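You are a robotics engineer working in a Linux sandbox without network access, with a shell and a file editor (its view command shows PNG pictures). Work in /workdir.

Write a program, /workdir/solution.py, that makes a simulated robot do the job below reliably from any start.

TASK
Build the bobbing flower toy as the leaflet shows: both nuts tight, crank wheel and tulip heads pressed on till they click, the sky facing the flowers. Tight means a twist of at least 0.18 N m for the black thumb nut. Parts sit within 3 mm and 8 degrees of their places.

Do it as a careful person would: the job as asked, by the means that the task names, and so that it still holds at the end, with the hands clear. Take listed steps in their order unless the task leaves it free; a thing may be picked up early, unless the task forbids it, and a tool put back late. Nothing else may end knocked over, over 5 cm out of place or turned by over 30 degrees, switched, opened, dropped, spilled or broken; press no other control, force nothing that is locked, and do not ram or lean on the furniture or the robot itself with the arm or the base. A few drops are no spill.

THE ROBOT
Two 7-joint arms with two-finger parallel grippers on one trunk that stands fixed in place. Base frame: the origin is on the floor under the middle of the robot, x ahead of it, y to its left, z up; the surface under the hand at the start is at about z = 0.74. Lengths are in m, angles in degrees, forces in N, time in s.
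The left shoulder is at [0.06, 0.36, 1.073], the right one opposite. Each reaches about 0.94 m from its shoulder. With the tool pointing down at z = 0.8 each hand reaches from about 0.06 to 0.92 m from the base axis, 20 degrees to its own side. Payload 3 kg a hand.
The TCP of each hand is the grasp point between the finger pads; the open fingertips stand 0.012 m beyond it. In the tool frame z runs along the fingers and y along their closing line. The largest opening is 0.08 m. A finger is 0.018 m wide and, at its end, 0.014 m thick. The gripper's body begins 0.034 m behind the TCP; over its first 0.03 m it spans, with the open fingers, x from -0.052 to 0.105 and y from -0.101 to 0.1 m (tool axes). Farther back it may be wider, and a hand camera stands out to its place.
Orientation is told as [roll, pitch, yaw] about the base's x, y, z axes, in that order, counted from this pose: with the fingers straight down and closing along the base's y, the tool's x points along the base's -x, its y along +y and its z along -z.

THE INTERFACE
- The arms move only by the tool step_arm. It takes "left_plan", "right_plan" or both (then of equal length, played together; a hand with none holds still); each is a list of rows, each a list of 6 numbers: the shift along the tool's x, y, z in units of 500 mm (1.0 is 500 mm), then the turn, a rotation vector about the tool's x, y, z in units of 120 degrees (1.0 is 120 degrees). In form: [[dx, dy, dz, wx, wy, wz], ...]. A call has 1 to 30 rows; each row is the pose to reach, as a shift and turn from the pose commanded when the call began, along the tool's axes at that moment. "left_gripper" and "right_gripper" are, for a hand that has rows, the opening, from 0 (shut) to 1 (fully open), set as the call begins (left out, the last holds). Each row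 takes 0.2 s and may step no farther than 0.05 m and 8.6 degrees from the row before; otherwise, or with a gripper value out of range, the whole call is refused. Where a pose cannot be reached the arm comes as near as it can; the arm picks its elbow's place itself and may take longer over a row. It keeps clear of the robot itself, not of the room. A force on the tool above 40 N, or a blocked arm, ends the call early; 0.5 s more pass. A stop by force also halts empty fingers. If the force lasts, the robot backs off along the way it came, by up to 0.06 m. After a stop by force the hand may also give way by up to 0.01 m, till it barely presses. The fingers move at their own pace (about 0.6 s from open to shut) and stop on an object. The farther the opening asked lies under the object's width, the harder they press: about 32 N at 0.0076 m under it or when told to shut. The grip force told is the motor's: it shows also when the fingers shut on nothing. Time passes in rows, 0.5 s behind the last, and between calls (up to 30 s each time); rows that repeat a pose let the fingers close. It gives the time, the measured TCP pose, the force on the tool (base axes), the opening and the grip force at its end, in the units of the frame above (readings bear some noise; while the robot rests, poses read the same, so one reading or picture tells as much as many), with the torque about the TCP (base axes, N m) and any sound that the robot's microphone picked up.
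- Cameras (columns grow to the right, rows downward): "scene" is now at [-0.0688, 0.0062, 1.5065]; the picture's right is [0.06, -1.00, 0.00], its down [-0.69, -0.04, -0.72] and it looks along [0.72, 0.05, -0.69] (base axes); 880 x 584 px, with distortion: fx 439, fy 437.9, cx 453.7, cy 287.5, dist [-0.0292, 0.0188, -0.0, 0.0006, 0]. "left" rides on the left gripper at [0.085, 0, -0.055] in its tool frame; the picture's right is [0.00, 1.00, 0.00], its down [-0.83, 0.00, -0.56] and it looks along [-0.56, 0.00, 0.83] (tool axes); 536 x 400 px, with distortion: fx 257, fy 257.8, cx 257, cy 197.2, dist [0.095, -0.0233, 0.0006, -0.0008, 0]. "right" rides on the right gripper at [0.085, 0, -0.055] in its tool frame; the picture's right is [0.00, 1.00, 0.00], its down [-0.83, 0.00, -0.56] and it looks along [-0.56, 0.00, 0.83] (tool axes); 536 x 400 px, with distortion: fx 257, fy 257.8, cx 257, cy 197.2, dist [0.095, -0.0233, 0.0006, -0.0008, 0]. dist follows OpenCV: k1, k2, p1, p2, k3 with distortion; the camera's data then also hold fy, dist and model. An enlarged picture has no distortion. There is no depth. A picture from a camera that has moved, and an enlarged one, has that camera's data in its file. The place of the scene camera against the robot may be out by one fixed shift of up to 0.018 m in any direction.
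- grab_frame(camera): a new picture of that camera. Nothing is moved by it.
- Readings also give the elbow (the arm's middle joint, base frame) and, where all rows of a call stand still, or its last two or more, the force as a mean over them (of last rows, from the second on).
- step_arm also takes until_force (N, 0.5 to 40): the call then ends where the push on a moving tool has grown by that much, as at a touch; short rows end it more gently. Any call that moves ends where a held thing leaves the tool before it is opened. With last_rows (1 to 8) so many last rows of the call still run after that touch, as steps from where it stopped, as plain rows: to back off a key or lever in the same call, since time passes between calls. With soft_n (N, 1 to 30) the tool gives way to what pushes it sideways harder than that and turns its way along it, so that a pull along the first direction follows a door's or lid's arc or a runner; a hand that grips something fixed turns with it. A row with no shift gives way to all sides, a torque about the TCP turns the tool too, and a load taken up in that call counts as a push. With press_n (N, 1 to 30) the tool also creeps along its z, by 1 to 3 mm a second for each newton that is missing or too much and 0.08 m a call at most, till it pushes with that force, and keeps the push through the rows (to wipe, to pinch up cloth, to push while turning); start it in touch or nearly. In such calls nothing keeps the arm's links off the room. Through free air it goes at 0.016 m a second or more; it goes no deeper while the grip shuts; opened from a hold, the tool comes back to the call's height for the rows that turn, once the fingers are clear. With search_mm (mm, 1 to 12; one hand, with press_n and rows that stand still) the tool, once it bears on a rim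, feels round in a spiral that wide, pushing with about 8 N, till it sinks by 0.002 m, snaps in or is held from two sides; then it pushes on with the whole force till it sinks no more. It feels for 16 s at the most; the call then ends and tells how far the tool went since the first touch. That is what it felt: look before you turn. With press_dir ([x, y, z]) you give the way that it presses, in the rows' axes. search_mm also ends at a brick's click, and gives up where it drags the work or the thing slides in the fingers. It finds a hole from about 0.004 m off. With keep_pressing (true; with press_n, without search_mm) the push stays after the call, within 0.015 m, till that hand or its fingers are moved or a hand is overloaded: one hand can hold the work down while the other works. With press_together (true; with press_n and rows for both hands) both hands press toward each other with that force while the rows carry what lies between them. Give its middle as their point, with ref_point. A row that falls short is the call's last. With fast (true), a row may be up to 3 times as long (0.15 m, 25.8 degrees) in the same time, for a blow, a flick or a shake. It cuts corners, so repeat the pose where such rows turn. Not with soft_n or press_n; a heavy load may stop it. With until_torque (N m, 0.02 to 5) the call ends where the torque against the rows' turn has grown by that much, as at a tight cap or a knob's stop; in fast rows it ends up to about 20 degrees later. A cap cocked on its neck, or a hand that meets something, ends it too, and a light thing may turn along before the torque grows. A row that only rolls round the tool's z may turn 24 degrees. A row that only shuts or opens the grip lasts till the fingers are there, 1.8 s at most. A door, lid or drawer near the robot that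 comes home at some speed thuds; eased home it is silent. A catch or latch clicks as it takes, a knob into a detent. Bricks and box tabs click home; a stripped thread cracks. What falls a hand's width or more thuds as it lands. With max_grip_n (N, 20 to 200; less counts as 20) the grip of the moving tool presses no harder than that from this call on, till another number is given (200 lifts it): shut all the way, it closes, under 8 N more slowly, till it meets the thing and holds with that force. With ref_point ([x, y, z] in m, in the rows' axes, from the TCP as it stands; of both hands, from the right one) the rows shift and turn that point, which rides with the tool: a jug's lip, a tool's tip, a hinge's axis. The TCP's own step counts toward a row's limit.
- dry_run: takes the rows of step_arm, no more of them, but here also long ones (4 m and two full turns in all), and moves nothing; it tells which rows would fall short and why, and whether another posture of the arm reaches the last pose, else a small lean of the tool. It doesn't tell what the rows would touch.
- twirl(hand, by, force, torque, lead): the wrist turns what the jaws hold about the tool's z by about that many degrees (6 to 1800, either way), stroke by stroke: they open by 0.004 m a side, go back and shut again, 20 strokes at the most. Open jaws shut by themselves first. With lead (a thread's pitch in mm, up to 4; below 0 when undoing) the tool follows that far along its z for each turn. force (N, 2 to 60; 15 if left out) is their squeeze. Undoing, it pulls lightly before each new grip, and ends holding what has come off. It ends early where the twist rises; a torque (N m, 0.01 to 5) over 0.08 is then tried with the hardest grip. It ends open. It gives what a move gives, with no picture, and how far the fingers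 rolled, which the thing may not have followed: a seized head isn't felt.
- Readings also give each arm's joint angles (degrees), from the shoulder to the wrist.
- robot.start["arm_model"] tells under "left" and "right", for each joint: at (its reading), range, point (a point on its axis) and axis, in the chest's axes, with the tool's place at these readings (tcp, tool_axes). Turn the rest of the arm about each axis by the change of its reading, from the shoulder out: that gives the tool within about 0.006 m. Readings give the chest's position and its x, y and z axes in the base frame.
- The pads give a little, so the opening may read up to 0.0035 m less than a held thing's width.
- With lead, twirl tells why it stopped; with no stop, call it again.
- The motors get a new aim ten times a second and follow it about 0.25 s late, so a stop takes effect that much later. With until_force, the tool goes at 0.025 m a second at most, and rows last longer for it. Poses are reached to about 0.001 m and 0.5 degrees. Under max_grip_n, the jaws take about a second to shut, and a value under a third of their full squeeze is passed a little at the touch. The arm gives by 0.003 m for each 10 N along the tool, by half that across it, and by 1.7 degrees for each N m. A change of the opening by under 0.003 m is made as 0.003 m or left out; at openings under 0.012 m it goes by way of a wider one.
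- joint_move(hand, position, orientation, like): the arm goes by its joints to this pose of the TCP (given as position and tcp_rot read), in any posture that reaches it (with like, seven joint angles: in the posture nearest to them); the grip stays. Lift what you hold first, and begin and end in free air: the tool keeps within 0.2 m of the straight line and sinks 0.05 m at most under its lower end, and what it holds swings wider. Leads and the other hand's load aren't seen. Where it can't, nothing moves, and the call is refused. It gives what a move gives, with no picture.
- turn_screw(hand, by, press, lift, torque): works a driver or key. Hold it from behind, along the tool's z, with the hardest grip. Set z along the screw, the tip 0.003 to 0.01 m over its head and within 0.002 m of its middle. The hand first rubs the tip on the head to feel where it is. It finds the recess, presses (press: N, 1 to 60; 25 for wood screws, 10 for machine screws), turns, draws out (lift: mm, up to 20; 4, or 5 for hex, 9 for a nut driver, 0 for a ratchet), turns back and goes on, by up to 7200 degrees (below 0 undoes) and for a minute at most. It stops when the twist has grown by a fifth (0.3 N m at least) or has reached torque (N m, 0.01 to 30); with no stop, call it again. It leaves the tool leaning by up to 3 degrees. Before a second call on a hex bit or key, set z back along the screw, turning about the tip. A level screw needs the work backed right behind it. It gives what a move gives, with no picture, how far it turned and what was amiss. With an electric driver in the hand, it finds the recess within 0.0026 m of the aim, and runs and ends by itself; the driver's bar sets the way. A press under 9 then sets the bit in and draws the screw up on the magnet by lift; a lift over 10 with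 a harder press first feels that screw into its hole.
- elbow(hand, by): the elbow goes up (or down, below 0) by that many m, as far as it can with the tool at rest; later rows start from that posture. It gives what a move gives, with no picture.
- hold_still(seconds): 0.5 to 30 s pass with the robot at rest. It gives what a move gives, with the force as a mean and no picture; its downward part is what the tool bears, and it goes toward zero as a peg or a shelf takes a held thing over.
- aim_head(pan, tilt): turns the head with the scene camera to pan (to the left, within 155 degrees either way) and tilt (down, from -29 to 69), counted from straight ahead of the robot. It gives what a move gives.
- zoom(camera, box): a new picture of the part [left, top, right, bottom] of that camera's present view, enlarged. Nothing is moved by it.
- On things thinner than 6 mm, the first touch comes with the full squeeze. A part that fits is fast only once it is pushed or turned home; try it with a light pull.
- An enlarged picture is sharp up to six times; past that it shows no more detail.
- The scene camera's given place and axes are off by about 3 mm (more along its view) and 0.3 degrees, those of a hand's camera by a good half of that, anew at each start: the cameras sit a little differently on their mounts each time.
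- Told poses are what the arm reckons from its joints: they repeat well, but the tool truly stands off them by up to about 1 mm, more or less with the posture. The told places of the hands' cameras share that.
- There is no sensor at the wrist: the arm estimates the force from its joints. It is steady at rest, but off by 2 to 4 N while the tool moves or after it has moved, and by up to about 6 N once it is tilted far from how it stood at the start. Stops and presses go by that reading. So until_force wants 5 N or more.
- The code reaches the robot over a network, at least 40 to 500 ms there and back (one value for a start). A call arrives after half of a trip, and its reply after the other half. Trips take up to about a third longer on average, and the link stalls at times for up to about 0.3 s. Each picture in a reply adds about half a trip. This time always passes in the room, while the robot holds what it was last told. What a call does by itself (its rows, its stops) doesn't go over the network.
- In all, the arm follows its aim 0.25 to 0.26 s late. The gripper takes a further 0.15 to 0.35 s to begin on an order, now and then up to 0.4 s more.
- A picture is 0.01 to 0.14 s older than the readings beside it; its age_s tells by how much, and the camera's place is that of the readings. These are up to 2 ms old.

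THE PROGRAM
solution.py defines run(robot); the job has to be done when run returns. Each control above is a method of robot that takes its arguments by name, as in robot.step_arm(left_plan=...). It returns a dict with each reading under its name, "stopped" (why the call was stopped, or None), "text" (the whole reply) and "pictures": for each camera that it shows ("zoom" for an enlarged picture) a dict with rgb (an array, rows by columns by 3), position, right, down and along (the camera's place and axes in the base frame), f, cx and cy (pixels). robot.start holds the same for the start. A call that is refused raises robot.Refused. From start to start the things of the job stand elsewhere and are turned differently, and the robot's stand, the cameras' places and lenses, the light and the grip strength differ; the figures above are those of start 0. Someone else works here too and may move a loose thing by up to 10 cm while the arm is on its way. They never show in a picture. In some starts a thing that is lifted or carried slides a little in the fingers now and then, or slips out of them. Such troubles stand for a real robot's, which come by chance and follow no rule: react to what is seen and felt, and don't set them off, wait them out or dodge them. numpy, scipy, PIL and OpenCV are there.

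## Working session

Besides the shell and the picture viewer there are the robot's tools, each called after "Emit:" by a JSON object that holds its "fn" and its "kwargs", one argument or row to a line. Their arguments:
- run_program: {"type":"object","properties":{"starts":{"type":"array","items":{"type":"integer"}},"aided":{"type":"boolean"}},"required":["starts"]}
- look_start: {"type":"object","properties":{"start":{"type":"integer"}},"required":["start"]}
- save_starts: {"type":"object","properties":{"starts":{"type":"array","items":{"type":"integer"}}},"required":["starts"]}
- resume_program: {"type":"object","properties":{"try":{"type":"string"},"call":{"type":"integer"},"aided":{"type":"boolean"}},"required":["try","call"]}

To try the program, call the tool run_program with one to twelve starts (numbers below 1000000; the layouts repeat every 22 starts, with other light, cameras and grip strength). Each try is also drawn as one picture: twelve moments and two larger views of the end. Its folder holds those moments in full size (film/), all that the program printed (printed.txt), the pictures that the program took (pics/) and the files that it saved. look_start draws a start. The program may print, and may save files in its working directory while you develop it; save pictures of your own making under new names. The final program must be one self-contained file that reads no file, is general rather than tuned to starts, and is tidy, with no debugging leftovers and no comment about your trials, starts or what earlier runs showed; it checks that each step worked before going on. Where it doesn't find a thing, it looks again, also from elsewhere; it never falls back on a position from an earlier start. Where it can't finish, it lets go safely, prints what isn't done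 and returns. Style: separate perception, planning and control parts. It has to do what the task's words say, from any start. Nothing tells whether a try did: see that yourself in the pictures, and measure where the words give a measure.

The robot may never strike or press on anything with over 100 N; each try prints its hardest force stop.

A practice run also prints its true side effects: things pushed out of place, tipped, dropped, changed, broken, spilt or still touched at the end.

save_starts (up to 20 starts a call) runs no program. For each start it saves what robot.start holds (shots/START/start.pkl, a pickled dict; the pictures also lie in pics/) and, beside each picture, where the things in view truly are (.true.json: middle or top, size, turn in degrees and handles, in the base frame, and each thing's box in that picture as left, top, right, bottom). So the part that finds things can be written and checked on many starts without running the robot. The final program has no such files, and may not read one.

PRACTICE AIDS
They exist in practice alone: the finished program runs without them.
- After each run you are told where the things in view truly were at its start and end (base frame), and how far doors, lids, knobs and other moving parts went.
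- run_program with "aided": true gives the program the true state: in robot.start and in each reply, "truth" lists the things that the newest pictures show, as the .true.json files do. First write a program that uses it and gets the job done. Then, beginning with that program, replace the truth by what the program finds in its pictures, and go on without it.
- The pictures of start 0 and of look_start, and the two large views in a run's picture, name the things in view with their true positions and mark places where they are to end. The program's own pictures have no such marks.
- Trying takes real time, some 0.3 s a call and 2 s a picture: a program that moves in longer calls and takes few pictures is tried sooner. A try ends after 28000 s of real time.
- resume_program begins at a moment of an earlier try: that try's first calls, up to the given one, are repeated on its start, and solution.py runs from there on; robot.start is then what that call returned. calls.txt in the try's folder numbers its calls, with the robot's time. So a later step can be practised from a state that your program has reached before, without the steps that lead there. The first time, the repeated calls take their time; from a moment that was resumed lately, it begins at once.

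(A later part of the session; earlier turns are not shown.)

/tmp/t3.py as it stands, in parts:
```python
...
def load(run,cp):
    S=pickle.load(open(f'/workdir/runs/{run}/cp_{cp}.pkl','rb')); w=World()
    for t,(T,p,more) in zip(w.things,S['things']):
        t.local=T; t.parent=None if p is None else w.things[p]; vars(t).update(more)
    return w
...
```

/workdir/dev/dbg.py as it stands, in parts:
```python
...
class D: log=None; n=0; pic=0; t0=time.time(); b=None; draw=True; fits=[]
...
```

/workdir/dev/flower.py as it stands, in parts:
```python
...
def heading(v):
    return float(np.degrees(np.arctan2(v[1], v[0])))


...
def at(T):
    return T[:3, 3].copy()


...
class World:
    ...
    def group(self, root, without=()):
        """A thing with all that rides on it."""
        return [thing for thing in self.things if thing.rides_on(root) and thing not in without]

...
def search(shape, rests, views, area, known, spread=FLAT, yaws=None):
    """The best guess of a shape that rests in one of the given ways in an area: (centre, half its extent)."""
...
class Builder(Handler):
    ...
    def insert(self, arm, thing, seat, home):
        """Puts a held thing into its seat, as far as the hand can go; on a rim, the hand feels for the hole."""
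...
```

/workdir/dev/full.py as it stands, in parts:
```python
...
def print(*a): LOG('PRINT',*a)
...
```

```bash
cd /workdir && python - <<'E'
import re,glob
for f in sorted(glob.glob('runs/05[1235]_start*/log.txt')):
    out=[]
    for l in open(f):
        m=re.search(r"^\[(\d+) .*?(left|right) .*'J', \[([-\d, ]+)\]",l)
        if m:
            j=[int(x) for x in m.group(3).split(',')]
            if j[5]<8 or abs(j[4])>110: out.append((int(m.group(1)),m.group(2)[0],j[4],j[5]))
    if out: print(f.split('/')[1],out[:8])
E
grep -m3 "J" runs/055_start345/log.txt | cut -c1-300; ls runs/055_start336/ | head -30; cat dev/full.py; sed -n 1,200p dev/dbg.py | head -150
```

```text
051_start303 [(562, 'r', 73, -8), (590, 'r', -42, 5), (636, 'l', -40, -6)]
051_start304 [(240, 'r', 70, -4), (489, 'r', -14, 4), (497, 'r', -21, -5), (514, 'l', 20, 7)]
051_start305 [(554, 'r', -41, -4)]
051_start307 [(567, 'r', -64, 0), (570, 'l', 38, 5), (593, 'l', -14, -15)]
051_start308 [(262, 'r', 62, -4)]
051_start310 [(555, 'r', -56, -3)]
052_start311 [(521, 'r', 117, 7)]
052_start312 [(535, 'r', 79, 6), (536, 'r', 61, -19), (537, 'r', 49, -2)]
052_start313 [(320, 'r', 128, 57), (321, 'r', 128, 57), (324, 'r', 123, 62), (327, 'r', 122, 62), (557, 'r', 116, 1), (558, 'r', 64, 3)]
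052_start314 [(580, 'r', -14, 5), (587, 'r', -19, 4), (591, 'l', 58, 1)]
052_start315 [(518, 'r', 64, 3), (519, 'r', 24, -13), (520, 'r', 2, -2), (546, 'l', 13, 5)]
052_start316 [(583, 'l', 36, 1)]
052_start317 [(563, 'l', 32, 6)]
052_start318 [(561, 'r', 112, 12)]
052_start319 [(524, 'r', -70, 3)]
052_start320 [(289, 'r', 36, -6), (623, 'l', 35, 5)]
052_start321 [(515, 'r', -80, -1), (541, 'l', -21, -5), (542, 'l', -11, -33), (549, 'l', 1, -33), (551, 'l', -2, -33), (553, 'l', -2, -33), (554, 'l', -2, -33), (556, 'l', -2, -33)]
052_start322 [(352, 'r', 61, 5), (605, 'r', -7, -4), (613, 'r', 14, -4), (616, 'l', 37, 7), (620, 'r', -45, 2), (627, 'l', 38, 7), (652, 'l', -1, 2)]
053_start324 [(537, 'r', 6, -2)]
053_start325 [(222, 'r', -14, -5), (559, 'l', -115, 51), (587, 'l', 20, -7)]
053_start326 [(295, 'r', 69, -4), (561, 'r', -56, -2)]
053_start327 [(527, 'r', -47, -4)]
053_start328 [(392, 'r', -2, -3)]
053_start329 [(522, 'r', -58, -2), (548, 'l', 34, -16)]
053_start330 [(288, 'r', 48, -8), (660, 'r', 0, -2), (661, 'r', -34, -6)]
053_start339 [(548, 'r', -5, -4)]
053_start340 [(600, 'l', 39, 7)]
053_start341 [(555, 'r', -60, -1)]
053_start343 [(577, 'l', 1, 1)]
055_start331 [(515, 'r', 62, 2)]
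055_start332 [(535, 'r', -83, 6)]
055_start333 [(511, 'r', -20, 0)]
055_start334 [(49, 'l', 41, -4), (374, 'r', -3, 7)]
055_start338 [(508, 'r', -64, 1), (511, 'l', 39, 5), (530, 'l', 23, -1)]
055_start342 [(526, 'r', -51, 3), (533, 'r', -57, -12), (559, 'l', -112, 41), (575, 'l', -63, 0)]
055_start344 [(279, 'r', 46, 0), (549, 'r', -18, -4)]
055_start345 [(517, 'r', 152, -33), (523, 'r', 164, -33), (527, 'r', 163, -33), (529, 'r', 163, -33), (535, 'r', 163, -32), (537, 'r', 164, -32), (538, 'r', 164, -32), (540, 'r', 165, -33)]
055_start346 [(527, 'r', -8, 5), (617, 'r', -68, 0)]
[9 13s]   step_arm right 19 {} [ 592.3 -111.1  998.1] yaw 7 lean 0>-83 F [-1.  -0.7  0.8] o 80.0 ('J', [14, 11, 11, 115, -3, 54, 20])  
[12 15s]   step_arm right 18 {} [767.7 -51.4 999.4] yaw 70 lean 0>-110 F [-0.7 -0.5 -0.4] o 80.0 ('J', [13, 50, 19, 55, -15, 77, -41])  
[14 17s]   step_arm right 19 {'right_gripper': 1.0} [ 487.7 -431.8 1000.3] yaw 36 lean 0>70 F [-1.3 -0.2  2.2] o 80.0 ('J', [-16, -14, 6, 146, 2, 48, -47])  
calls.txt
cp_i1.pkl
cp_i2.pkl
cp_i3.pkl
cp_i4.pkl
cp_i5.pkl
cp_i6.pkl
fa_0242.pkl
film
film.png
log.txt
ov
pics
printed.txt
rec.pkl
solution.py
import traceback
_install=Builder.install
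def install(s,thing,seat):
    _install(s,thing,seat); D.done=getattr(D,'done',0)+1; checkpoint(s,f'i{D.done}')
Builder.install=install
_print=print
def print(*a): LOG('PRINT',*a)
def run(robot):
    b=Builder(robot)
    try: left=b.build()
    except Exception: LOG(traceback.format_exc()); left=['CRASH']
    flush(); LOG('END',left); _print(left,D.n,'calls',round(time.time()-D.t0),'s real',b.rig.readings['time'],'s robot')
_call0=Rig.call
def _guarded(s,tool,**a):
    if time.time()-D.t0>2700 or D.n>2500: raise RuntimeError('dev time guard')
    return _call0(s,tool,**a)
Rig.call=_guarded
# ---------------- development hooks (not part of the final program)
import pickle,time,os,sys
np.set_printoptions(suppress=True,linewidth=170,precision=2)
class D: log=None; n=0; pic=0; t0=time.time(); b=None; draw=True; fits=[]
def LOG(*a):
    if D.log is None: D.log=open('log.txt','w')
    D.log.write(f'[{D.n} {time.time()-D.t0:.0f}s] '+' '.join(str(x) for x in a)+'\n'); D.log.flush()
def PS(T): return f"{np.round(at(T)*1000,1)} yaw {swing_and_yaw(T)[1]:.0f} lean {angle_between(T[:3,2],-Z):.0f}>{heading(T[:3,2]):.0f}"
_call=Rig.call
def call(s,tool,**k):
    D.n+=1
    r=_call(s,tool,**k)
    if tool=='zoom': D.pic+=1; D.raw=np.array(r['pictures']['zoom']['rgb']); D.truth=r.get('truth'); return r
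    h=k.get('hand') or ('left' if 'left_plan' in k else 'right'); a=s.arms[h]
    LOG(' ',tool,h,len(k.get(h+'_plan',[])),{x:(round(y,3) if isinstance(y,float) else y) for x,y in k.items() if 'plan' not in x and x!='hand'},PS(a.pose),'F',a.force.round(1),'o',round(a.opening*1000,1),('J',a.joints.round().astype(int).tolist()) if len(k.get(h+'_plan',[0]*20))>14 and 'until_force' not in k else '',('STOP '+r['stopped'][:110]) if r.get('stopped') else '',('SOUND '+str(r['sound'])) if r.get('sound') else '')
    extra=[l for l in r['text'].split('\n') if not l.startswith(('left_','right_','time','chest','head ','left joints','right joints'))]
    if 'heard' in r['text'] and not hasattr(D,'keys'): D.keys=1; LOG('KEYS',[(x,r[x]) for x in r if 'heard' in x or 'sound' in x])
    if extra and (tool!='step_arm' or 'heard' in r['text'] or 'out of reach' in r['text']): LOG('     TEXT',' | '.join(extra)[:500])
    return r
Rig.call=call
_look=Rig.look
def look(s,name,points,slack=.0003):
    v=_look(s,name,points,slack); v.num=D.n; v.raw=D.raw; return v
Rig.look=look
_fit=fit
NAMES={id(k.shape):k.name for k in globals().values() if isinstance(k,Kind)}; NAMES.update({id(k.shape):k.name for k in STEMS+TULIPS})
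def fit(guesses,views,others=(),reach=.004):
    _fit(guesses,views,others,reach); r=guesses[0].camera_shifts
    LOG('    fit',[getattr(v,'num',0) for v in views],' | '.join(f"{NAMES.get(id(g.shape),'grp')} s{g.support:.2f} n{g.points} d{np.r_[g.change[:3]*1000,np.degrees(g.change[3:])].round(1)}" for g in guesses),{k:(x*1000).round(1).tolist() for k,x in r.items() if norm(x)>.0003})
    for v in views: v.last=getattr(v,'last',{}); v.last.update({id(g.shape):(g.shape,g.pose,v.origin+r[v.name],[(h.shape,h.pose) for h in guesses if h is not g]+list(others)) for g in guesses})
    for v in D.fits:
        if v not in views: draw(v)
    D.fits=list(views)
def draw(v):
    if not D.draw: return
    im=np.clip(v.rgb*1.25,0,255).astype('u1'); o0=v.origin
    for sh,T,d,others in list(v.last.values())[-3:]:
        v.origin=d; o=Outline(v,sh,T,others+v.hands,120); off,st=o.match(v,.001)
        for p,dd,s in zip(o.pixels,off,st):
            c=(0,255,0) if s>.4 and abs(dd)*np.median(o.depth)/v.focal<.0006 else (255,255,0) if s>.4 else (255,0,255)
            cv2.circle(im,(int(p[0]*16),int(p[1]*16)),14,c,-1,cv2.LINE_AA,4)
    v.origin=o0
    if v.axes[1]@Z>.2: im=np.ascontiguousarray(im[::-1,::-1])
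    cv2.putText(im,f'{v.num} {v.name}',(3,14),0,.5,(255,255,0)); os.makedirs('ov',exist_ok=True); cv2.imwrite(f'ov/{v.num:04d}.jpg',im[...,::-1])
def traced(cls,name,show=lambda s,a,r:''):
    f=getattr(cls,name)
    def g(s,*a,**k):
        LOG(name,*[x.kind.name if isinstance(x,Thing) else x.side for x in a if isinstance(x,(Thing,Arm))]); t=time.time()
        try: r=f(s,*a,**k)
        except Mishap as e: LOG('  !!',name,e); raise
        m=show(s,a,r)
        if m: LOG('  ->',name,m,f'{time.time()-t:.1f}s')
        return r
    setattr(cls,name,g)
def GS(g): return 'held' if g is None else f"{g.side} {PS(g.tool)} open {g.opening*1000:.0f} back {(g.back*1000).round(0)} cost {g.cost:.1f} in-part {(at(inverse(g.station.pose)@g.tool)*1000).round(0)}"
traced(Handler,'plan',lambda s,a,r:'\n      pick '+GS(r[0])+'\n      place '+GS(r[1]) if r else 'NONE')
traced(Handler,'grips_on',lambda s,a,r:'\n      pick '+GS(r[0])+'\n      place '+GS(r[1]) if r else 'NONE')
for n in 'take slide put_down survey calibrate_head withdraw recover carry give_room rake rescue lay_down look_about shunt'.split(): traced(Handler,n)
_search_anyhow=search_anyhow
def search_anyhow(world,root,views,area,likely):
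    if D.record and D.b:
        names={id(FINGER):'F',id(HAND):'H',id(LIMB):'L'}
        pickle.dump(dict(state=state_of(D.b),root=world.things.index(root),area=area,likely=likely,truth=getattr(D,'truth',None),
            views=[dict(num=v.num,jpg=cv2.imencode('.png',v.raw)[1],name=v.name,origin=v.origin,axes=v.axes,f=v.focal,c=v.middle,slack=v.slack,hands=[(names[id(s)],T) for s,T in v.hands]) for v in views]),open(f'fa_{D.n:04d}.pkl','wb'))
    t=time.time(); g=_search_anyhow(world,root,views,area,likely)
    LOG('find_anyhow',root.kind.name,np.round(area[0],2),f's{g.support:.2f}' if g else None,(apply(g.pose,root.shape.middle)*1000).round(1) if trusted(g) else '',('z-axis',g.pose[:3,2].round(2)) if trusted(g) else '',f'{time.time()-t:.0f}s'); return g
_rescuing_grip=rescuing_grip
def rescuing_grip(thing,space):
    t=time.time(); r=_rescuing_grip(thing,space); LOG('rescuing_grip',GS(r[0])+f' slant {norm(turn_vector(inverse(r[0].tool@r[1])@thing.pose)):.0f}' if r else None,f'{time.time()-t:.0f}s'); return r
_init=Handler.__init__
def init(s,robot): _init(s,robot); D.b=s
Handler.__init__=init
traced(Handler,'eyes_on',lambda s,a,r:r)
for n in 'insert measure check click_on screw steady install straighten'.split(): traced(Builder,n)
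_misfit=Seat.misfit
def misfit(s,t):
    r=_misfit(s,t); LOG('  misfit',t.kind.name,f'out {r[0]*1000:.1f} beside {r[1]*1000:.1f} askew {r[2]:.1f}'); return r
Seat.misfit=misfit
def state_of(b):
    w=b.world; ix={id(t):i for i,t in enumerate(w.things)}
    return dict(n=D.n,things=[(t.local,None if t.parent is None else t.parent.side if isinstance(t.parent,Arm) else ix[id(t.parent)],{k:v for k,v in vars(t).items() if k not in('kind','shape','local','parent')}) for t in w.things],
        sensors={k:(vars(s.told),s.error,s.palette.cloth if s.palette else None) for k,s in b.rig.sensors.items()},widths={h:a.load_width for h,a in b.arms.items()},
        readings={k:v for k,v in b.rig.readings.items() if k not in('pictures','truth')},extra={k:v for k,v in vars(b).items() if isinstance(v,(int,float,str))})
def checkpoint(b,tag):
    pickle.dump(state_of(b),open(f'cp_{tag}.pkl','wb')); LOG('=== checkpoint',tag,'call',D.n)
def restore(robot,path):
    S=pickle.load(open(path,'rb')) if isinstance(path,str) else path; st=robot.start
    class R: pass
    fake=R(); fake.start=dict(S['readings'],pictures={k:dict(position=v[0]['origin'],right=v[0]['axes'][0],down=v[0]['axes'][1],along=v[0]['axes'][2],f=v[0]['focal'],cx=v[0]['middle'][0],cy=v[0]['middle'][1],rgb=np.zeros((v[0]['size'][1],v[0]['size'][0],3))) for k,v in S['sensors'].items()})
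    b=Builder(fake); b.rig.robot=robot; D.n=S['n']; vars(b).update(S['extra'])
    if st and 'left_position' in st: b.rig.readings=st
    if st and 'zoom' in st.get('pictures',{}): D.pic=1
    for k,(_,e,c) in S['sensors'].items(): b.rig.sensors[k].error=e; b.rig.sensors[k].palette=Palette(np.array([c]))
    for t,(T,p,more) in zip(b.world.things,S['things']):
        t.local=T; t.parent=None if p is None else b.arms[p] if isinstance(p,str) else b.world.things[p]; vars(t).update(more)
        if t.settled is None: t.settled=T
        if isinstance(p,str): b.arms[p].load=t; b.arms[p].load_width=S['widths'][p]
    for r in b.world.racks:
        if r.home is None: r.home=r.pose
    return b
def flush():
    for v in D.fits: draw(v)

def recorded(name):
    f=getattr(Builder,name)
    def g(s,*a):
        ix={id(t):i for i,t in enumerate(s.world.things)}
        def enc(x): return ('thing',ix[id(x)]) if isinstance(x,Thing) else ('arm',x.side) if isinstance(x,Arm) else ('seat',dict(vars(x),host=ix[id(x.host)])) if isinstance(x,Seat) else ('raw',x)
        if D.record:
            with open('rec.pkl','ab') as fh: pickle.dump(dict(name=name,n=D.n,pic=D.pic,args=[enc(x) for x in a],state=state_of(s)),fh)
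        return f(s,*a)
    setattr(Builder,name,g)
D.record=True
for n in 'measure sight sight_load check'.split():
    if hasattr(Builder,n): recorded(n)
```

```bash
cd /workdir && sed -n 1,330p src/50_planning.py
```

```text
# ======================================================================================================
# Planning
# ======================================================================================================

DOWN = np.diag([-1.0, 1.0, -1.0, 1.0])
HANDS = ("left", "right")
SHOULDERS = {"left": np.array([0.06, 0.36, 1.073]), "right": np.array([0.06, -0.36, 1.073])}
MIDDLE_ROLL = {"left": -45.0, "right": 45.0}
WRIST_BACK, WRIST_OFFSET, WIDEST_ROLL = 0.207, 0.088, 150.0
LONG_STRETCH, LONGEST_STRETCH = 0.707, 0.713
EYE = np.array([0.085, 0.0, -0.055])
EYE_AXES = np.array([[0.0, 1.0, 0.0], [-0.8261, 0.0, -0.5635], [-0.5635, 0.0, 0.8261]])
WIDE_OPEN = 0.08
LEAST_GAP, STANDOFF = 0.0015, 0.035


def tool_pose(position, yaw=0.0, lean=0.0):
    """The tool turned by yaw from straight down, with its fingers leaning out toward that heading."""
    return shift(position) @ turn(Z, yaw) @ turn(Y, -lean) @ DOWN


def toward_shoulder(side, tools):
    """The way from the last joint's head to the shoulder, in the tools' axes."""
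    way = SHOULDERS[side] - tools[..., :3, 3] + WRIST_BACK * tools[..., :3, 2]
    return np.einsum("...i,...ij->...j", way, tools[..., :3, :3])


def posture(side, tools):
    """How far the arm is stretched (m), its last joint is rolled from mid-range and its wrist is bent (degrees)."""
    x, y, z = np.moveaxis(toward_shoulder(side, tools), -1, 0)
    return (np.hypot(np.hypot(x, y) - WRIST_OFFSET, z), wrap(np.degrees(np.arctan2(y, x)) - MIDDLE_ROLL[side]),
            np.degrees(np.arctan2(np.hypot(x, y), -z)))


def strain(side, tools, leeway=0):
    """What it costs the arm to stand at these tool poses; infinite where it can't. In passing it has some leeway (degrees)."""
    stretch, roll, bend = posture(side, tools)
    lean = np.degrees(np.arccos(np.clip(-tools[..., 2, 2], -1, 1)))
    straightness = 107 - bend - 100 * stretch   # where hand and forearm come into line, the arm swings about
    cost = sum(np.maximum(excess, 0) ** 2 for excess in (
        lean / 40, (stretch - 0.67) / 0.03, (stretch - LONG_STRETCH) / 0.0015, (abs(roll) - 100) / 40, straightness / 10,
        (straightness - 20) / 3))
    able = (0.3 < stretch) & (stretch < LONGEST_STRETCH) & (abs(roll) < WIDEST_ROLL + leeway) & (lean < 80)
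    return np.where(able & (bend > 22) & (bend < 135) & (straightness < 26), cost, np.inf)


def overreach(side, tools):
    """By how much the arm is stretched into the last few millimetres of its length, where it feels forces badly."""
    return np.maximum(posture(side, tools)[0] - LONG_STRETCH, 0)


def within_reach(side, T):
    """The pose drawn toward the shoulder as far as the arm's length asks."""
    for _ in range(3):
        T = shift(unit((SHOULDERS[side] - at(T)) * (1, 1, 0)) * overreach(side, T)) @ T
    return T


def arm_rods(side, T):
    """The wrist and the forearm as rods: (one end, other end, radius)."""
    offset = T[:3, :3] @ unit(toward_shoulder(side, T) * (1, 1, 0))
    wrist = at(T) - WRIST_BACK * T[:3, 2] + WRIST_OFFSET * offset
    axle = 0.05 * np.cross(T[:3, 2], offset)
    return [(wrist - axle, wrist + axle, 0.056), (wrist, wrist + 0.3 * unit(SHOULDERS[side] + 0.15 * Z - wrist), 0.058)]


def finger_boxes(opening):
    one = FINGER_BOXES + (0, opening / 2, 0)
    return np.vstack([one, np.sort(one * (1, -1, 1), axis=1)])


def lowest(boxes, poses):
    """The height over the table of the boxes' lowest corner, at each pose."""
    up = poses[..., 2, :3]
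    return (up @ boxes.mean(axis=1).T - abs(up) @ (boxes[:, 1] - boxes[:, 0]).T / 2).min(axis=-1) + poses[..., 2, 3] - TABLE


def arm_cloud(side, T, berth=0.02):
    """Points on a skin that lies at some distance around an arm."""
    parts = [apply(T, grid(*[steps(a - berth, b + berth, 0.016) for a, b in box.T]))
             for box in np.vstack([HAND_BOXES, finger_boxes(WIDE_OPEN)[[0, 5]]])]
    ball = unit(grid(*[(-1, -0.4, 0.4, 1)] * 3))
    parts += [a + s * (b - a) + (radius + berth) * ball for a, b, radius in arm_rods(side, T) for s in steps(0, 1, 0.1)]
    return np.vstack(parts)


def forearm_reserve(side, T, elbow):
    """Points that fill the room round a forearm which the robot keeps the other hand out of."""
    wrist, ball = arm_rods(side, T)[1][0], unit(grid(*[(-1, -0.55, -0.18, 0.18, 0.55, 1)] * 3))
    return np.vstack([wrist + s * (elbow - wrist) + radius * ball for s in steps(0, 1, 0.1) for radius in (0.11, 0.15)])


def inscribed_balls(boxes):
    for low, high in boxes:
        radius = (high - low).min() / 2
        yield from ((centre, radius) for centre in grid(*[steps(a + radius, b - radius, 1.5 * radius) for a, b in zip(low, high)]))


class Space:
    """What an arm has to keep clear of, as points, and the tool poses that it had better shun."""

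    FAR = 0.03
    MAP_CORNER, MAP_SIZE, MAP_STEP = np.array([0.4, -0.7]), np.array([200, 350]), 0.004
    BALLS = [(*ball, side) for side in SIDES for ball in inscribed_balls(np.sort(FINGER_BOXES * (1, side, 1), axis=1))]
    BALLS += [(*ball, 0) for ball in inscribed_balls(HAND_BOXES)]

    def __init__(self, clouds, shunned=()):
        points = np.vstack(clouds)
        self.points = points[np.argsort(points[:, 2])].astype(np.float32)
        self.heights, self.shunned = self.points[:, 2].copy(), shunned

    def tree(self):
        return cKDTree(self.points, balanced_tree=False)

    def floor_map(self):
        free = np.ones(self.MAP_SIZE, np.uint8)
        free[self.cells(self.points[self.heights < TABLE + 0.2])] = 0
        return cv2.distanceTransform(free, cv2.DIST_L2, 5) * self.MAP_STEP

    def cells(self, points):
        cells = np.clip((points[..., :2] - self.MAP_CORNER) / self.MAP_STEP + 0.5, 0, self.MAP_SIZE - 1).astype(int)
        return cells[..., 0], cells[..., 1]

    def room(self, points):
        """How far it is from each of the points to the nearest thing, seen from above."""
        return self.floor_map[self.cells(points)]

    def aversion(self, tools):
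        cost = 0
        for T in self.shunned:
            likeness = np.einsum("...ij,ij->...", tools[..., :3, :3], T[:3, :3])
            cost = cost + 1.5 * np.exp(5 * (likeness - 3) - ((tools[..., :3, 3] - at(T)) ** 2).sum(axis=-1) / 0.1 ** 2)
        return cost

    def admits(self, tools, openings):
        """A quick and rough test of many tool poses, which only those fail that are surely blocked."""
        free = np.ones(len(tools), bool)
        for centre, radius, side in self.BALLS:
            T = tools[free]
            points = T[:, :3, 3] + T[:, :3, :3] @ centre + T[:, :3, 1] * side * openings[free, None] / 2
            free[free] = np.isinf(self.tree.query(points, distance_upper_bound=radius + LEAST_GAP)[0])
        return free

    def above(self, z):
        return self.points[np.searchsorted(self.heights, np.float32(z - self.FAR)):]

    def gap(self, boxes, T):
        """The distance between the points and the boxes at that pose, up to FAR."""
        to_local, boxes = inverse(T).astype(np.float32), boxes.astype(np.float32)
        local = to_local[:3, :3] @ self.above(TABLE + lowest(boxes, T)).T + to_local[:3, 3:]
        for axis in (2, 0, 1):
            low, high = boxes[:, 0, axis].min() - self.FAR, boxes[:, 1, axis].max() + self.FAR
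            local = local[:, (local[axis] > low) & (local[axis] < high)]
        outside = np.maximum(np.maximum(boxes[:, 0, :, None] - local, local - boxes[:, 1, :, None]), 0)
        return float(np.sqrt((outside ** 2).sum(axis=1).min(initial=self.FAR ** 2)))

    def body_gap(self, side, T):
        """The same for hand, wrist and forearm, with the table counted in."""
        gap = min(self.gap(HAND_BOXES, T), lowest(HAND_BOXES, T))
        for a, b, radius in arm_rods(side, T):
            bottom = min(a[2], b[2]) - radius
            points = self.above(bottom) - a
            beside = points - np.outer(np.clip(points @ (b - a) / ((b - a) @ (b - a)), 0, 1), b - a)
            gap = min(gap, np.sqrt((beside ** 2).sum(axis=1).min(initial=1)) - radius, bottom - TABLE)
        return gap

    def hand_gap(self, side, T, opening, load=None):
        held = self.gap(load.shape.boxes, T @ load.local) if load else self.FAR
        return min(self.body_gap(side, T), self.gap(finger_boxes(opening), T), held)


def tightness(gap):
    return np.inf if gap < LEAST_GAP else (max(0.008 - gap, 0) / 0.004) ** 2


# ---- Paths

def swing_and_yaw(T):
    swing = turn_onto(-Z, T[:3, 2])
    return turn_vector(swing), heading((inverse(swing) @ T @ DOWN)[:3, 0])


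def righted(T, share):
    """The tool with that share of its lean taken back."""
    swing = swing_and_yaw(T)[0]
    return turn_about(at(T), turn(swing, -share * norm(swing))) @ T


def glide(side, start, goal, step, step_turn=7.5):
    """Poses along a straight line to the goal, yawing the way round that the wrist's range allows."""
    (swing0, yaw0), (swing1, yaw1) = swing_and_yaw(start), swing_and_yaw(goal)
    swept = wrap(heading(at(goal) - SHOULDERS[side]) - heading(at(start) - SHOULDERS[side]))
    about = posture(side, goal)[1] - posture(side, start)[1] + swept
    yawed = about + wrap(yaw1 - yaw0 - about)
    count = int(np.ceil(max(norm(at(goal) - at(start)) / step, (abs(yawed) + norm(swing1 - swing0)) / step_turn, 1)))
    poses = []
    for s in np.arange(1, count + 1) / count:
        swing = swing0 + s * (swing1 - swing0)
        poses.append(shift(at(start) + s * (at(goal) - at(start))) @ turn(swing, norm(swing))
                     @ turn(Z, yaw0 + s * yawed) @ DOWN)
    return poses


def way_out(side, start, space, opening, load):
    """Where a hand at close quarters best backs off to, in a straight line."""
    def room(way):
        gaps = [space.hand_gap(side, shift(way * length) @ start, opening, load) for length in steps(0.01, 0.05, 0.01)]
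        return np.mean(gaps) + min(gaps) - 0.002 * way @ start[:3, 2]

    ways = [way for way in unit(grid((-1, 0, 1), (-1, 0, 1), (0.2, 1, 3))) if np.isfinite(strain(side, shift(way * 0.05) @ start))]
    return shift(0.05 * max(ways, key=room, default=-start[:3, 2])) @ start


class Router:
    """Finds a clear way for a hand, in three stretches: up, across and down."""

    WIDE = 0.02

    def __init__(self, side, start, goal, space, opening, load=None):
        self.side, self.start, self.goal, self.space, self.opening, self.load = side, start, goal, space, opening, load
        self.needed = [min(0.7 * self.gap(T), 0.008) for T in (start, goal)]

    def gap(self, T):
        return self.space.hand_gap(self.side, T, self.opening, self.load)

    def stretch(self, a, b):
        return [within_reach(self.side, T) for T in glide(self.side, a, b, 0.03)]

    def narrowest(self, poses, needed):
        least = Space.FAR if np.isfinite(strain(self.side, np.array(poses), leeway=10)).all() else -1
        for T in poses:
            if least < needed:
                break
            least = min(least, self.gap(T))
        return least

    def completed(self, across):
        """The whole way with this stretch across, if the ways up and down are clear."""
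        ends = self.stretch(self.start, across[0]), self.stretch(across[-1], self.goal)
        clear = all(self.gap(T) >= needed for poses, needed in zip(ends, self.needed) for T in poses)
        return (ends[0], across, ends[1]) if clear else None

    def level(self, options, least_gap):
        """The first wide way that goes across level, or else the widest.

        Options: the share of its lean that the tool gives up, and how far it comes toward the robot at either end."""
        best = None
        for (righting, *backs), rise in itertools.product(options, (0, 0.025, 0.05, 0.08, 0.12, 0.16, 0.21, 0.27)):
            top = max(self.start[2, 3], self.goal[2, 3]) + rise
            first, last = (within_reach(self.side, shift(-back, 0, top - T[2, 3]) @ righted(T, righting))
                           for T, back in zip((self.start, self.goal), backs))
            across = self.stretch(first, last)
            width = self.narrowest(across, least_gap) if top <= 1.25 else -1
            way = width > least_gap and self.completed([first] + across)
            if way:
                best, least_gap = way, width
                if width > self.WIDE:
                    break
        return best

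    def clearance(self, T):
        return np.minimum(lowest(self.load.shape.boxes, T @ self.load.local), lowest(finger_boxes(self.opening), T))

    def sagging(self, way):
        """The way let down toward its ends as far as there is room."""
        across, depths = way[1], np.zeros(len(way[1]))
        for k, T in enumerate(across):
            while depths[k] < self.clearance(T) - 0.065 and self.narrowest([shift(0, 0, -depths[k] - 0.025) @ T], 0) > 0.025:
                depths[k] += 0.025
        for k, end in ((0, self.start), (-1, self.goal)):
            depths[k] = min(depths[k], across[k][2, 3] - end[2, 3])
        rows, depths = np.arange(len(across)), np.maximum(np.minimum.accumulate(depths), np.minimum.accumulate(depths[::-1])[::-1])
        depths = (depths + 0.033 * abs(rows - rows[:, None])).min(axis=1)
        return self.completed([shift(0, 0, -depth) @ T for depth, T in zip(depths, across)]) or way

    def exposure(self, way):
        """What makes a way a bad one to carry things by: its length, its height and its nearness to the table's edge."""
        poses = np.array([T for stretch in way for T in stretch])
        brink = np.maximum(0.67 - (poses @ self.load.local)[:, 0, 3], 0)
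        return np.linalg.norm(np.diff(poses[:, :3, 3], axis=0), axis=1) @ (self.clearance(poses) + brink + 0.04)[1:]

    def way(self):
        """The way, or None. A load is carried low, and past what is in the way rather than over it."""
        way = self.level([(righting, back, back) for righting in (0, 0.5) for back in (0, 0.06, 0.15)], 0.004)
        if not (way and self.load):
            return way
        ahead = np.array([apply(T @ self.load.local, self.load.shape.middle)[0] for T in (self.start, self.goal)])
        lanes = [self.level([(0, *np.maximum(ahead - lane, 0))], self.WIDE) for lane in (0.67, 0.64, 0.61) if ahead.max() > lane]
        return min((self.sagging(way) for way in [way, *lanes] if way), key=self.exposure)


def route(*arguments):
    return Router(*arguments).way()


# ---- Grips

class Station:
    """A pose of a part, and the straight way and its length by which the part leaves or comes to it.

    Square: the fingers have to point along that way. Short: how far the part has yet to drop from there.
    Spares: by how much the open fingers may stand wider than the part. Hands: which of them may serve it."""

    def __init__(self, pose, way=Z, length=0.015, cost=0.0, square=False, short=0.0, spares=(0.022, 0.013, 0.007), hands=HANDS):
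        self.pose, self.way, self.length, self.cost = pose, way, length, cost
        self.square, self.short, self.spares, self.hands = square, short, spares, hands


def first_station(thing, space):
    """Where a thing is taken. The sky leans back in its rack, and the closing fingers tip it forward."""
    if thing.kind is SKY and thing.root.kind is RACKS[2][0]:
        righted = thing.parent.pose @ SKY_RIGHTED
        return Station(righted, righted[:3, 2], 0.03, spares=(0.06,))
    if thing.stray:
        ways = [Z, *unit(grid((-1, 1), (0, -0.5, 0.5), (1, 0.25)))]
        return Station(thing.pose, max(ways, key=lambda way: min(0.003, *[
            space.gap(thing.shape.boxes, shift(way * length) @ thing.pose) for length in steps(0.02, 0.05, 0.01)])), 0.05)
    return Station(thing.pose, length=0.05 if thing.root.kind is BASE else 0.035 if thing.bottom > 0.004 else 0.015)


class Grip:
    """How one hand stands at a part at a station, how wide it opens there and how it backs away when empty."""

    def __init__(self, side, tool, width, station, space, own):
        self.side, self.tool, self.width, self.station = side, tool, width, station
        self.opening, self.back, self.cost = None, None, np.inf
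```

```bash
cd /workdir && sed -n '517p' runs/055_start345/calls.txt | cut -c1-400; cat > /tmp/a.py <<'E'
import sys,pickle
sys.path.insert(0,'/workdir/dev')
import numpy as np
exec(open('/workdir/dev/flower.py').read()); exec(open('/workdir/dev/dbg.py').read())
D.log=open('/dev/null','w')
import glob
for r in sorted(glob.glob('/workdir/runs/055_start*')):
    S=pickle.load(open(r+'/cp_i1.pkl','rb')); T=S['things'][1][0]
    S2=pickle.load(open(sorted(glob.glob(r+'/cp_i*.pkl'),key=lambda f:int(f.split('cp_i')[1][:-4]))[-1],'rb')); T2=S2['things'][1][0]
    print(r[-3:], None if T is None else (at(T).round(3), round(heading(T[:3,0]))), None if T2 is None else (at(T2).round(3), round(heading(T2[:3,0]))))
E
OMP_NUM_THREADS=1 python /tmp/a.py; grep -n "leaflet\|LEAFLET" src/*.py | cut -c1-220
```

```text
517 1774.8 s step_arm
331 (array([ 1.01, -0.11,  0.74]), -86) (array([ 1.01, -0.11,  0.74]), -86)
332 (array([ 0.96, -0.15,  0.74]), -85) (array([ 0.96, -0.15,  0.74]), -85)
333 (array([ 0.97, -0.07,  0.74]), -96) (array([ 0.97, -0.07,  0.74]), -96)
334 (array([ 0.96, -0.08,  0.74]), -94) (array([ 0.96, -0.08,  0.74]), -94)
335 (array([ 0.94, -0.04,  0.74]), -92) (array([ 0.94, -0.04,  0.74]), -92)
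336 (array([ 1.02, -0.12,  0.74]), 90) (array([ 1.02, -0.12,  0.74]), 90)
337 (array([ 1.  , -0.07,  0.74]), -91) (array([ 1.01, -0.07,  0.74]), -91)
338 (array([1.  , 0.  , 0.74]), -98) (array([1.  , 0.  , 0.74]), -98)
342 (array([ 0.96, -0.06,  0.74]), -97) (array([ 0.96, -0.06,  0.74]), -97)
344 (array([1.  , 0.08, 0.74]), -84) (array([1.  , 0.08, 0.74]), -84)
345 (array([ 0.96, -0.04,  0.74]), -77) (array([ 0.96, -0.04,  0.74]), -77)
346 (array([ 0.99, -0.02,  0.74]), -90) (array([ 0.99, -0.02,  0.74]), -90)
src/10_geometry.py:1:"""Builds the bobbing flower toy as its leaflet shows.
src/20_shapes.py:221:def leaflet_shape():
src/25_things.py:68:LEAFLET = Kind("leaflet", leaflet_shape(), [(STANDING, 360)])
src/35_world.py:7:        self.base, self.leaflet = Thing(BASE), Thing(LEAFLET)
src/35_world.py:10:        self.things = [self.base, self.leaflet, *self.racks, *racked, *[Thing(kind) for kind in LOOSE]]
src/35_world.py:128:    if world.leaflet.known:
src/35_world.py:129:        points = points[apply(inverse(world.leaflet.pose @ turn(X, -30)), points)[:, 1] < -0.012]
src/70_job.py:710:        """Does one step of the leaflet, and tells whether it is done."""
src/70_job.py:729:        left = list(leaflet_steps(self.world))
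src/80_steps.py:21:def leaflet_steps(world):
src/80_steps.py:22:    """The parts in the leaflet's order, each with its seat. In the toy's frame x runs to the right and y away."""
```

```bash
cd /workdir && sed -n 1,170p src/25_things.py
```

```text
class Kind:
    """A sort of part.

    rests:      the ways it can lie on a table, the usual one first, each with the turn (degrees) after which it
                looks the same again. Between two carries it is put down in the first few, which steady counts.
    twins:      the motions that bring it onto itself.
    holds:      where two fingers can take it, twins aside: (point in mm, closing line, width in mm, cost) and, if
                the fingers can come from one side only, the way they point.
    makeshifts: further holds, for when it has fallen.
    lookalikes: the motions that bring it nearly onto itself; unless given, half turns about its axes."""

    def __init__(self, name, shape, rests, twins=(np.eye(4),), holds=(), makeshifts=(), steady=1, lookalikes=None):
        self.name, self.shape, self.twins, self.steady = name, shape, np.array(twins), steady
        self.holds, self.makeshifts = list(holds), list(makeshifts)
        self.rests = [(self.on_table(T), period) for T, period in rests]
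        self.is_round = len(twins) >= 24
        self.lookalikes = lookalikes or [turn_about(shape.middle, turn(axis, 180)) for axis in (X, Y, Z)]

    def on_table(self, T):
        points, middle = apply(T, self.shape.quads.reshape(-1, 3)), apply(T, self.shape.middle)
        return shift(-middle[0], -middle[1], TABLE - points[:, 2].min()) @ T

    def levelled(self, pose):
        """The pose in which the part rests on the table that comes nearest to another pose."""
        up = max((T[2, :3] for rest, _ in self.rests for T in rest @ self.twins), key=lambda up: up @ pose[2, :3])
        return shift(apply(pose, self.shape.middle) * (1, 1, 0)) @ self.on_table(turn_onto(pose[:3, :3] @ up, Z) @ pose)

    def like(self, pose, other):
        """The twin of a pose that comes nearest to another pose."""
        twin = max(pose @ self.twins, key=lambda T: np.trace(T[:3, :3].T @ other[:3, :3]))
        return twin @ turn(Z, heading(twin[:3, :3].T @ other[:3, 0]) * self.is_round)


def spins(axis, step):
    return [turn(axis, angle) for angle in range(0, 360, step)]


def axial_holds(width, costs, lines=(Y,)):
    """Holds across a thing's z axis, from the cost of each height."""
    return [((0, 0, z), line, width, cost) for z, cost in costs.items() for line in lines]


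def picket_hold(end, slant, lean):
    """A hold across the corners of an end picket: one fingertip reaches into the gap beside it, as far as it goes."""
    (sin, cos), (flat, steep) = ((np.sin(a), np.cos(a)) for a in np.radians([slant, lean]))
    ahead, overlap = np.array([-end * sin, cos, 0]), 8 * sin - 0.6
    corner = (60 * end, 0, 43.5 - overlap * steep / flat) + ahead * (6 * sin - 3 * cos + overlap)
    way = ahead * flat - Z * steep
    return (corner - 12 * way - 9 * (ahead * steep + Z * flat), np.array([cos, end * sin, 0]), 12 * cos + 6 * sin,
            abs(60 - lean) / 15 + (33 - slant) / 6, way)


def stem_kind(name, length):
    return Kind(name, stem_shape(length), [(turn(Y, 90 + 190 / (length - 45)), 360), (turn(Y, 85.7), 360)], spins(Z, 15),
                axial_holds(7.7, {length - 10: 0.5, length - 18: 0.1, length - 27: 0}),
                axial_holds(7.7, {length - 34: 0.2, length - 59: 1, 20: 2}))


def tulip_kind(name, paint):
    return Kind(name, tulip_shape(paint), [(STANDING, 72), (turn(X, 180), 72), (turn(Y, 75), 360), (turn(Y, 105), 360)],
                spins(Z, 15), axial_holds(34, {15: 0, 18: 0.3}), [((6, 0, 15), Z, 30, 2)])


STANDING = np.eye(4)
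BASE = Kind("base", base_shape(), [(STANDING, 360)])
LEAFLET = Kind("leaflet", leaflet_shape(), [(STANDING, 360)])
WALL = Kind("wall", wall_shape(), [(STANDING, 180), (turn(Y, 90), 360), (turn(X, 90), 360)], spins(Z, 180),
            axial_holds(55.2, {58: 0, 66: 0.2, 74: 0.6, 40: 0.5})
            + [((0, 18, z), X, 12, cost) for z, cost in ((60, 0.5), (68, 0.7), (75, 1))],
            axial_holds(55.2, {24: 1, 49: 0.3}) + [((0, y, z), X, 12, 1) for y in (0, 18) for z in (22, 38)])
CAMSHAFT = Kind("camshaft", camshaft_shape(), [(turn(X, angle), 360) for angle in range(0, 360, 60)],
                holds=[((x, 0, 0), T[:3, 1], 10, 0) for x in (-26, 26) for T in spins(X, 15)[:12]],
                makeshifts=[((x, 0, 0), T[:3, 1], 10, 2) for x in (-80, 80) for T in spins(X, 30)[:6]],
                lookalikes=[HALF_TURN])
DECK = Kind("deck", deck_shape(), [(STANDING, 180), (turn(X, 90), 360)], spins(Z, 180),
            [((x, 0, z), Y, 55.7, x / 40 + z / 10 - 1) for x in (0, 20) for z in (10, 12, 14, 16, 17.5)],
            [((x, 0, 6), Y, 55.7, 0.5 + x / 40) for x in (0, 40, 80)] + [((26, y, 6), Z, 12, 1) for y in (-16, 16)])
NUT = Kind("nut", nut_shape(), [(STANDING, 45), (turn(X, 90) @ turn(Z, 22.5), 180)],
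           [T @ flip for T in spins(Z, 15) for flip in (STANDING, turn_about((0, 0, 8 * MM), turn(X, 180)))],
           axial_holds(26.5, {8: 0, 12: 0, 16: 0.1}), [((7, 0, 8), Z, 16, 1)])
CRANK = Kind("crank wheel", crank_shape(),
             [(turn(X, angle), 360) for angle in (0, 90, 180, 270)] + [(turn(Y, -90), 360), (turn(Y, 60), 360)],
             holds=[(apply(T, (x, 0, z)), T[:3, 1], 48, abs(z) / 10 + abs(x - 9) / 10)
                    for T in spins(X, 45)[:4] for x in (9, 13.5) for z in (-4, 0, 4)],
             makeshifts=[(apply(T, (9, 0, 15)), X, 17.5, 1) for T in spins(X, 90)[1:]], steady=5,
             lookalikes=[flip @ T for flip in (STANDING, at_mm(17.5, 0, 0) @ HALF_TURN) for T in spins(X, 45)])
LEAF = Kind("leaf pair", leaf_shape(), [(STANDING, 180), (turn(X, 180), 180), (turn(X, 90), 360)], spins(Z, 180),
            axial_holds(17.8, {8: 0, 14: 0.1}) + axial_holds(17.8, {17.5: 0.6}, [T[:3, 1] for T in spins(Z, 15)[:12]]),
            [((0, 0, 2), X, 48.4, 1.5), ((16, 0, 2), Y, 14, 2), ((0, 0, 7.5), Z, 15, 2)])
TOADSTOOL = Kind("toadstool", toadstool_shape(), [(turn(Y, 69), 360), (turn(Y, 150), 360)], spins(Z, 15),
                 [((0, 0, 34), Y, 34, 0, apply(turn(Y, lean), -Z)) for lean in steps(0, 150, 7.5)],
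                 axial_holds(34, {34: 0.5}) + axial_holds(13.8, {21: 1}))
FENCE = Kind("fence", fence_shape(), [(turn(X, 90), 360)], spins(Z, 180),
             [picket_hold(end, slant, lean) for end in SIDES for slant in (27, 33) for lean in (60, 52, 45)],
             [((0, y, z), line, width, -y / 0.8) for y in (-2, -2.8) for z, line, width in ((27, Z, 53.7), (3, X, 60))]
             + [((x, 0, 24), Y, 6, 1.5) for x in (0, 55, -55)], steady=0)
SKY = Kind("sky", sky_shape(), [(turn(X, 90), 360), (turn(X, -90), 360)],
           holds=[(apply(turn(Y, at_arch), 96 * Z) + 98 * Z, Y, 6, abs(at_arch) / 18, apply(turn(Y, at_arch + lean), -Z))
                  for at_arch in steps(-60, 60, 7.5) for lean in steps(-40, 40, 5)],
           makeshifts=[((84 * side, 0, z), Y, 6, 3) for side in SIDES for z in (60, 110)], steady=0)
STEM_LENGTHS = (122, 146, 100)
STEMS = [stem_kind(f"{name} stem", length) for name, length in zip(("medium", "long", "short"), STEM_LENGTHS)]
TULIPS = [tulip_kind("red tulip", RED), tulip_kind("yellow tulip", YELLOW), tulip_kind("purple tulip", PURPLE)]

SKY_SLOT = at_mm(0, 52, 6)
FENCE_IN_RACK, SKY_RIGHTED = at_mm(0, -27.3, 8), at_mm(0, 28.8, 8) @ turn(X, 2.5)

# The holders that the kit comes in, and what stands where in them.
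RACKS = [
    (Kind("cradle", cradle_shape(), [(STANDING, 360)]), [(CAMSHAFT, at_mm(0, 0, 32.8))]),
    (Kind("wall rack", block_shape(170, 76, 22), [(STANDING, 360)]),
     [(WALL, at_mm(-59, 0, 8)), (WALL, at_mm(-1, 0, 8)), (CRANK, at_mm(43.3, 0, 32))]),
    (Kind("sky rack", block_shape(200, 99.5, 22), [(STANDING, 360)]),
     [(FENCE, FENCE_IN_RACK), (SKY, at_mm(0, 28, 8) @ turn(X, -3.8))]),
    (Kind("stem rack", block_shape(190, 49.6, 34), [(STANDING, 360)]),
     [(TOADSTOOL, at_mm(-69, 0, 20)), (STEMS[1], at_mm(-23, 0, 8)), (STEMS[2], at_mm(23, 0, 8)),
      (STEMS[0], at_mm(69, 0, 8))]),
]
LOOSE = [DECK, *TULIPS, NUT, NUT, LEAF, LEAF, LEAF]
MOVING = [CAMSHAFT, CRANK, LEAF, *STEMS, *TULIPS]


class Thing:
    """One thing on the table. It rides on its parent: a rack, the toy, a hand or nothing.

    Lost: it has been out of sight, and hasn't been seen from several sides since. Stray: it has fallen onto the toy."""

    def __init__(self, kind, local=None, parent=None):
        self.kind, self.shape, self.local, self.parent = kind, kind.shape, local, parent
        self.home = self.last_seen = self.settled = None
        self.lost, self.stray, self.doubts = False, False, 0

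    @property
    def root(self):
        return self.parent.root if isinstance(self.parent, Thing) else self

    def rides_on(self, other):
        return self is other or (isinstance(self.parent, Thing) and self.parent.rides_on(other))

    @property
    def known(self):
        return self.root.local is not None

    @property
    def pose(self):
        return self.local if self.parent is None else self.parent.pose @ self.local

    @pose.setter
    def pose(self, T):
        self.local = T if self.parent is None else inverse(self.parent.pose) @ T

    @property
    def middle(self):
        return apply(self.pose, self.shape.middle)

    @property
    def bottom(self):
        return apply(self.pose, self.shape.cloud)[:, 2].min() - TABLE

    def attach(self, parent, pose=None):
        pose = self.pose if pose is None else pose
        self.parent = parent
        self.pose = pose
        self.settled, self.stray, self.doubts = self.local, False, 0

    def forget(self):
        self.last_seen = self.middle if self.known and not self.lost else self.last_seen
        self.parent, self.local, self.stray, self.lost = None, None, False, self.last_seen is not None
```

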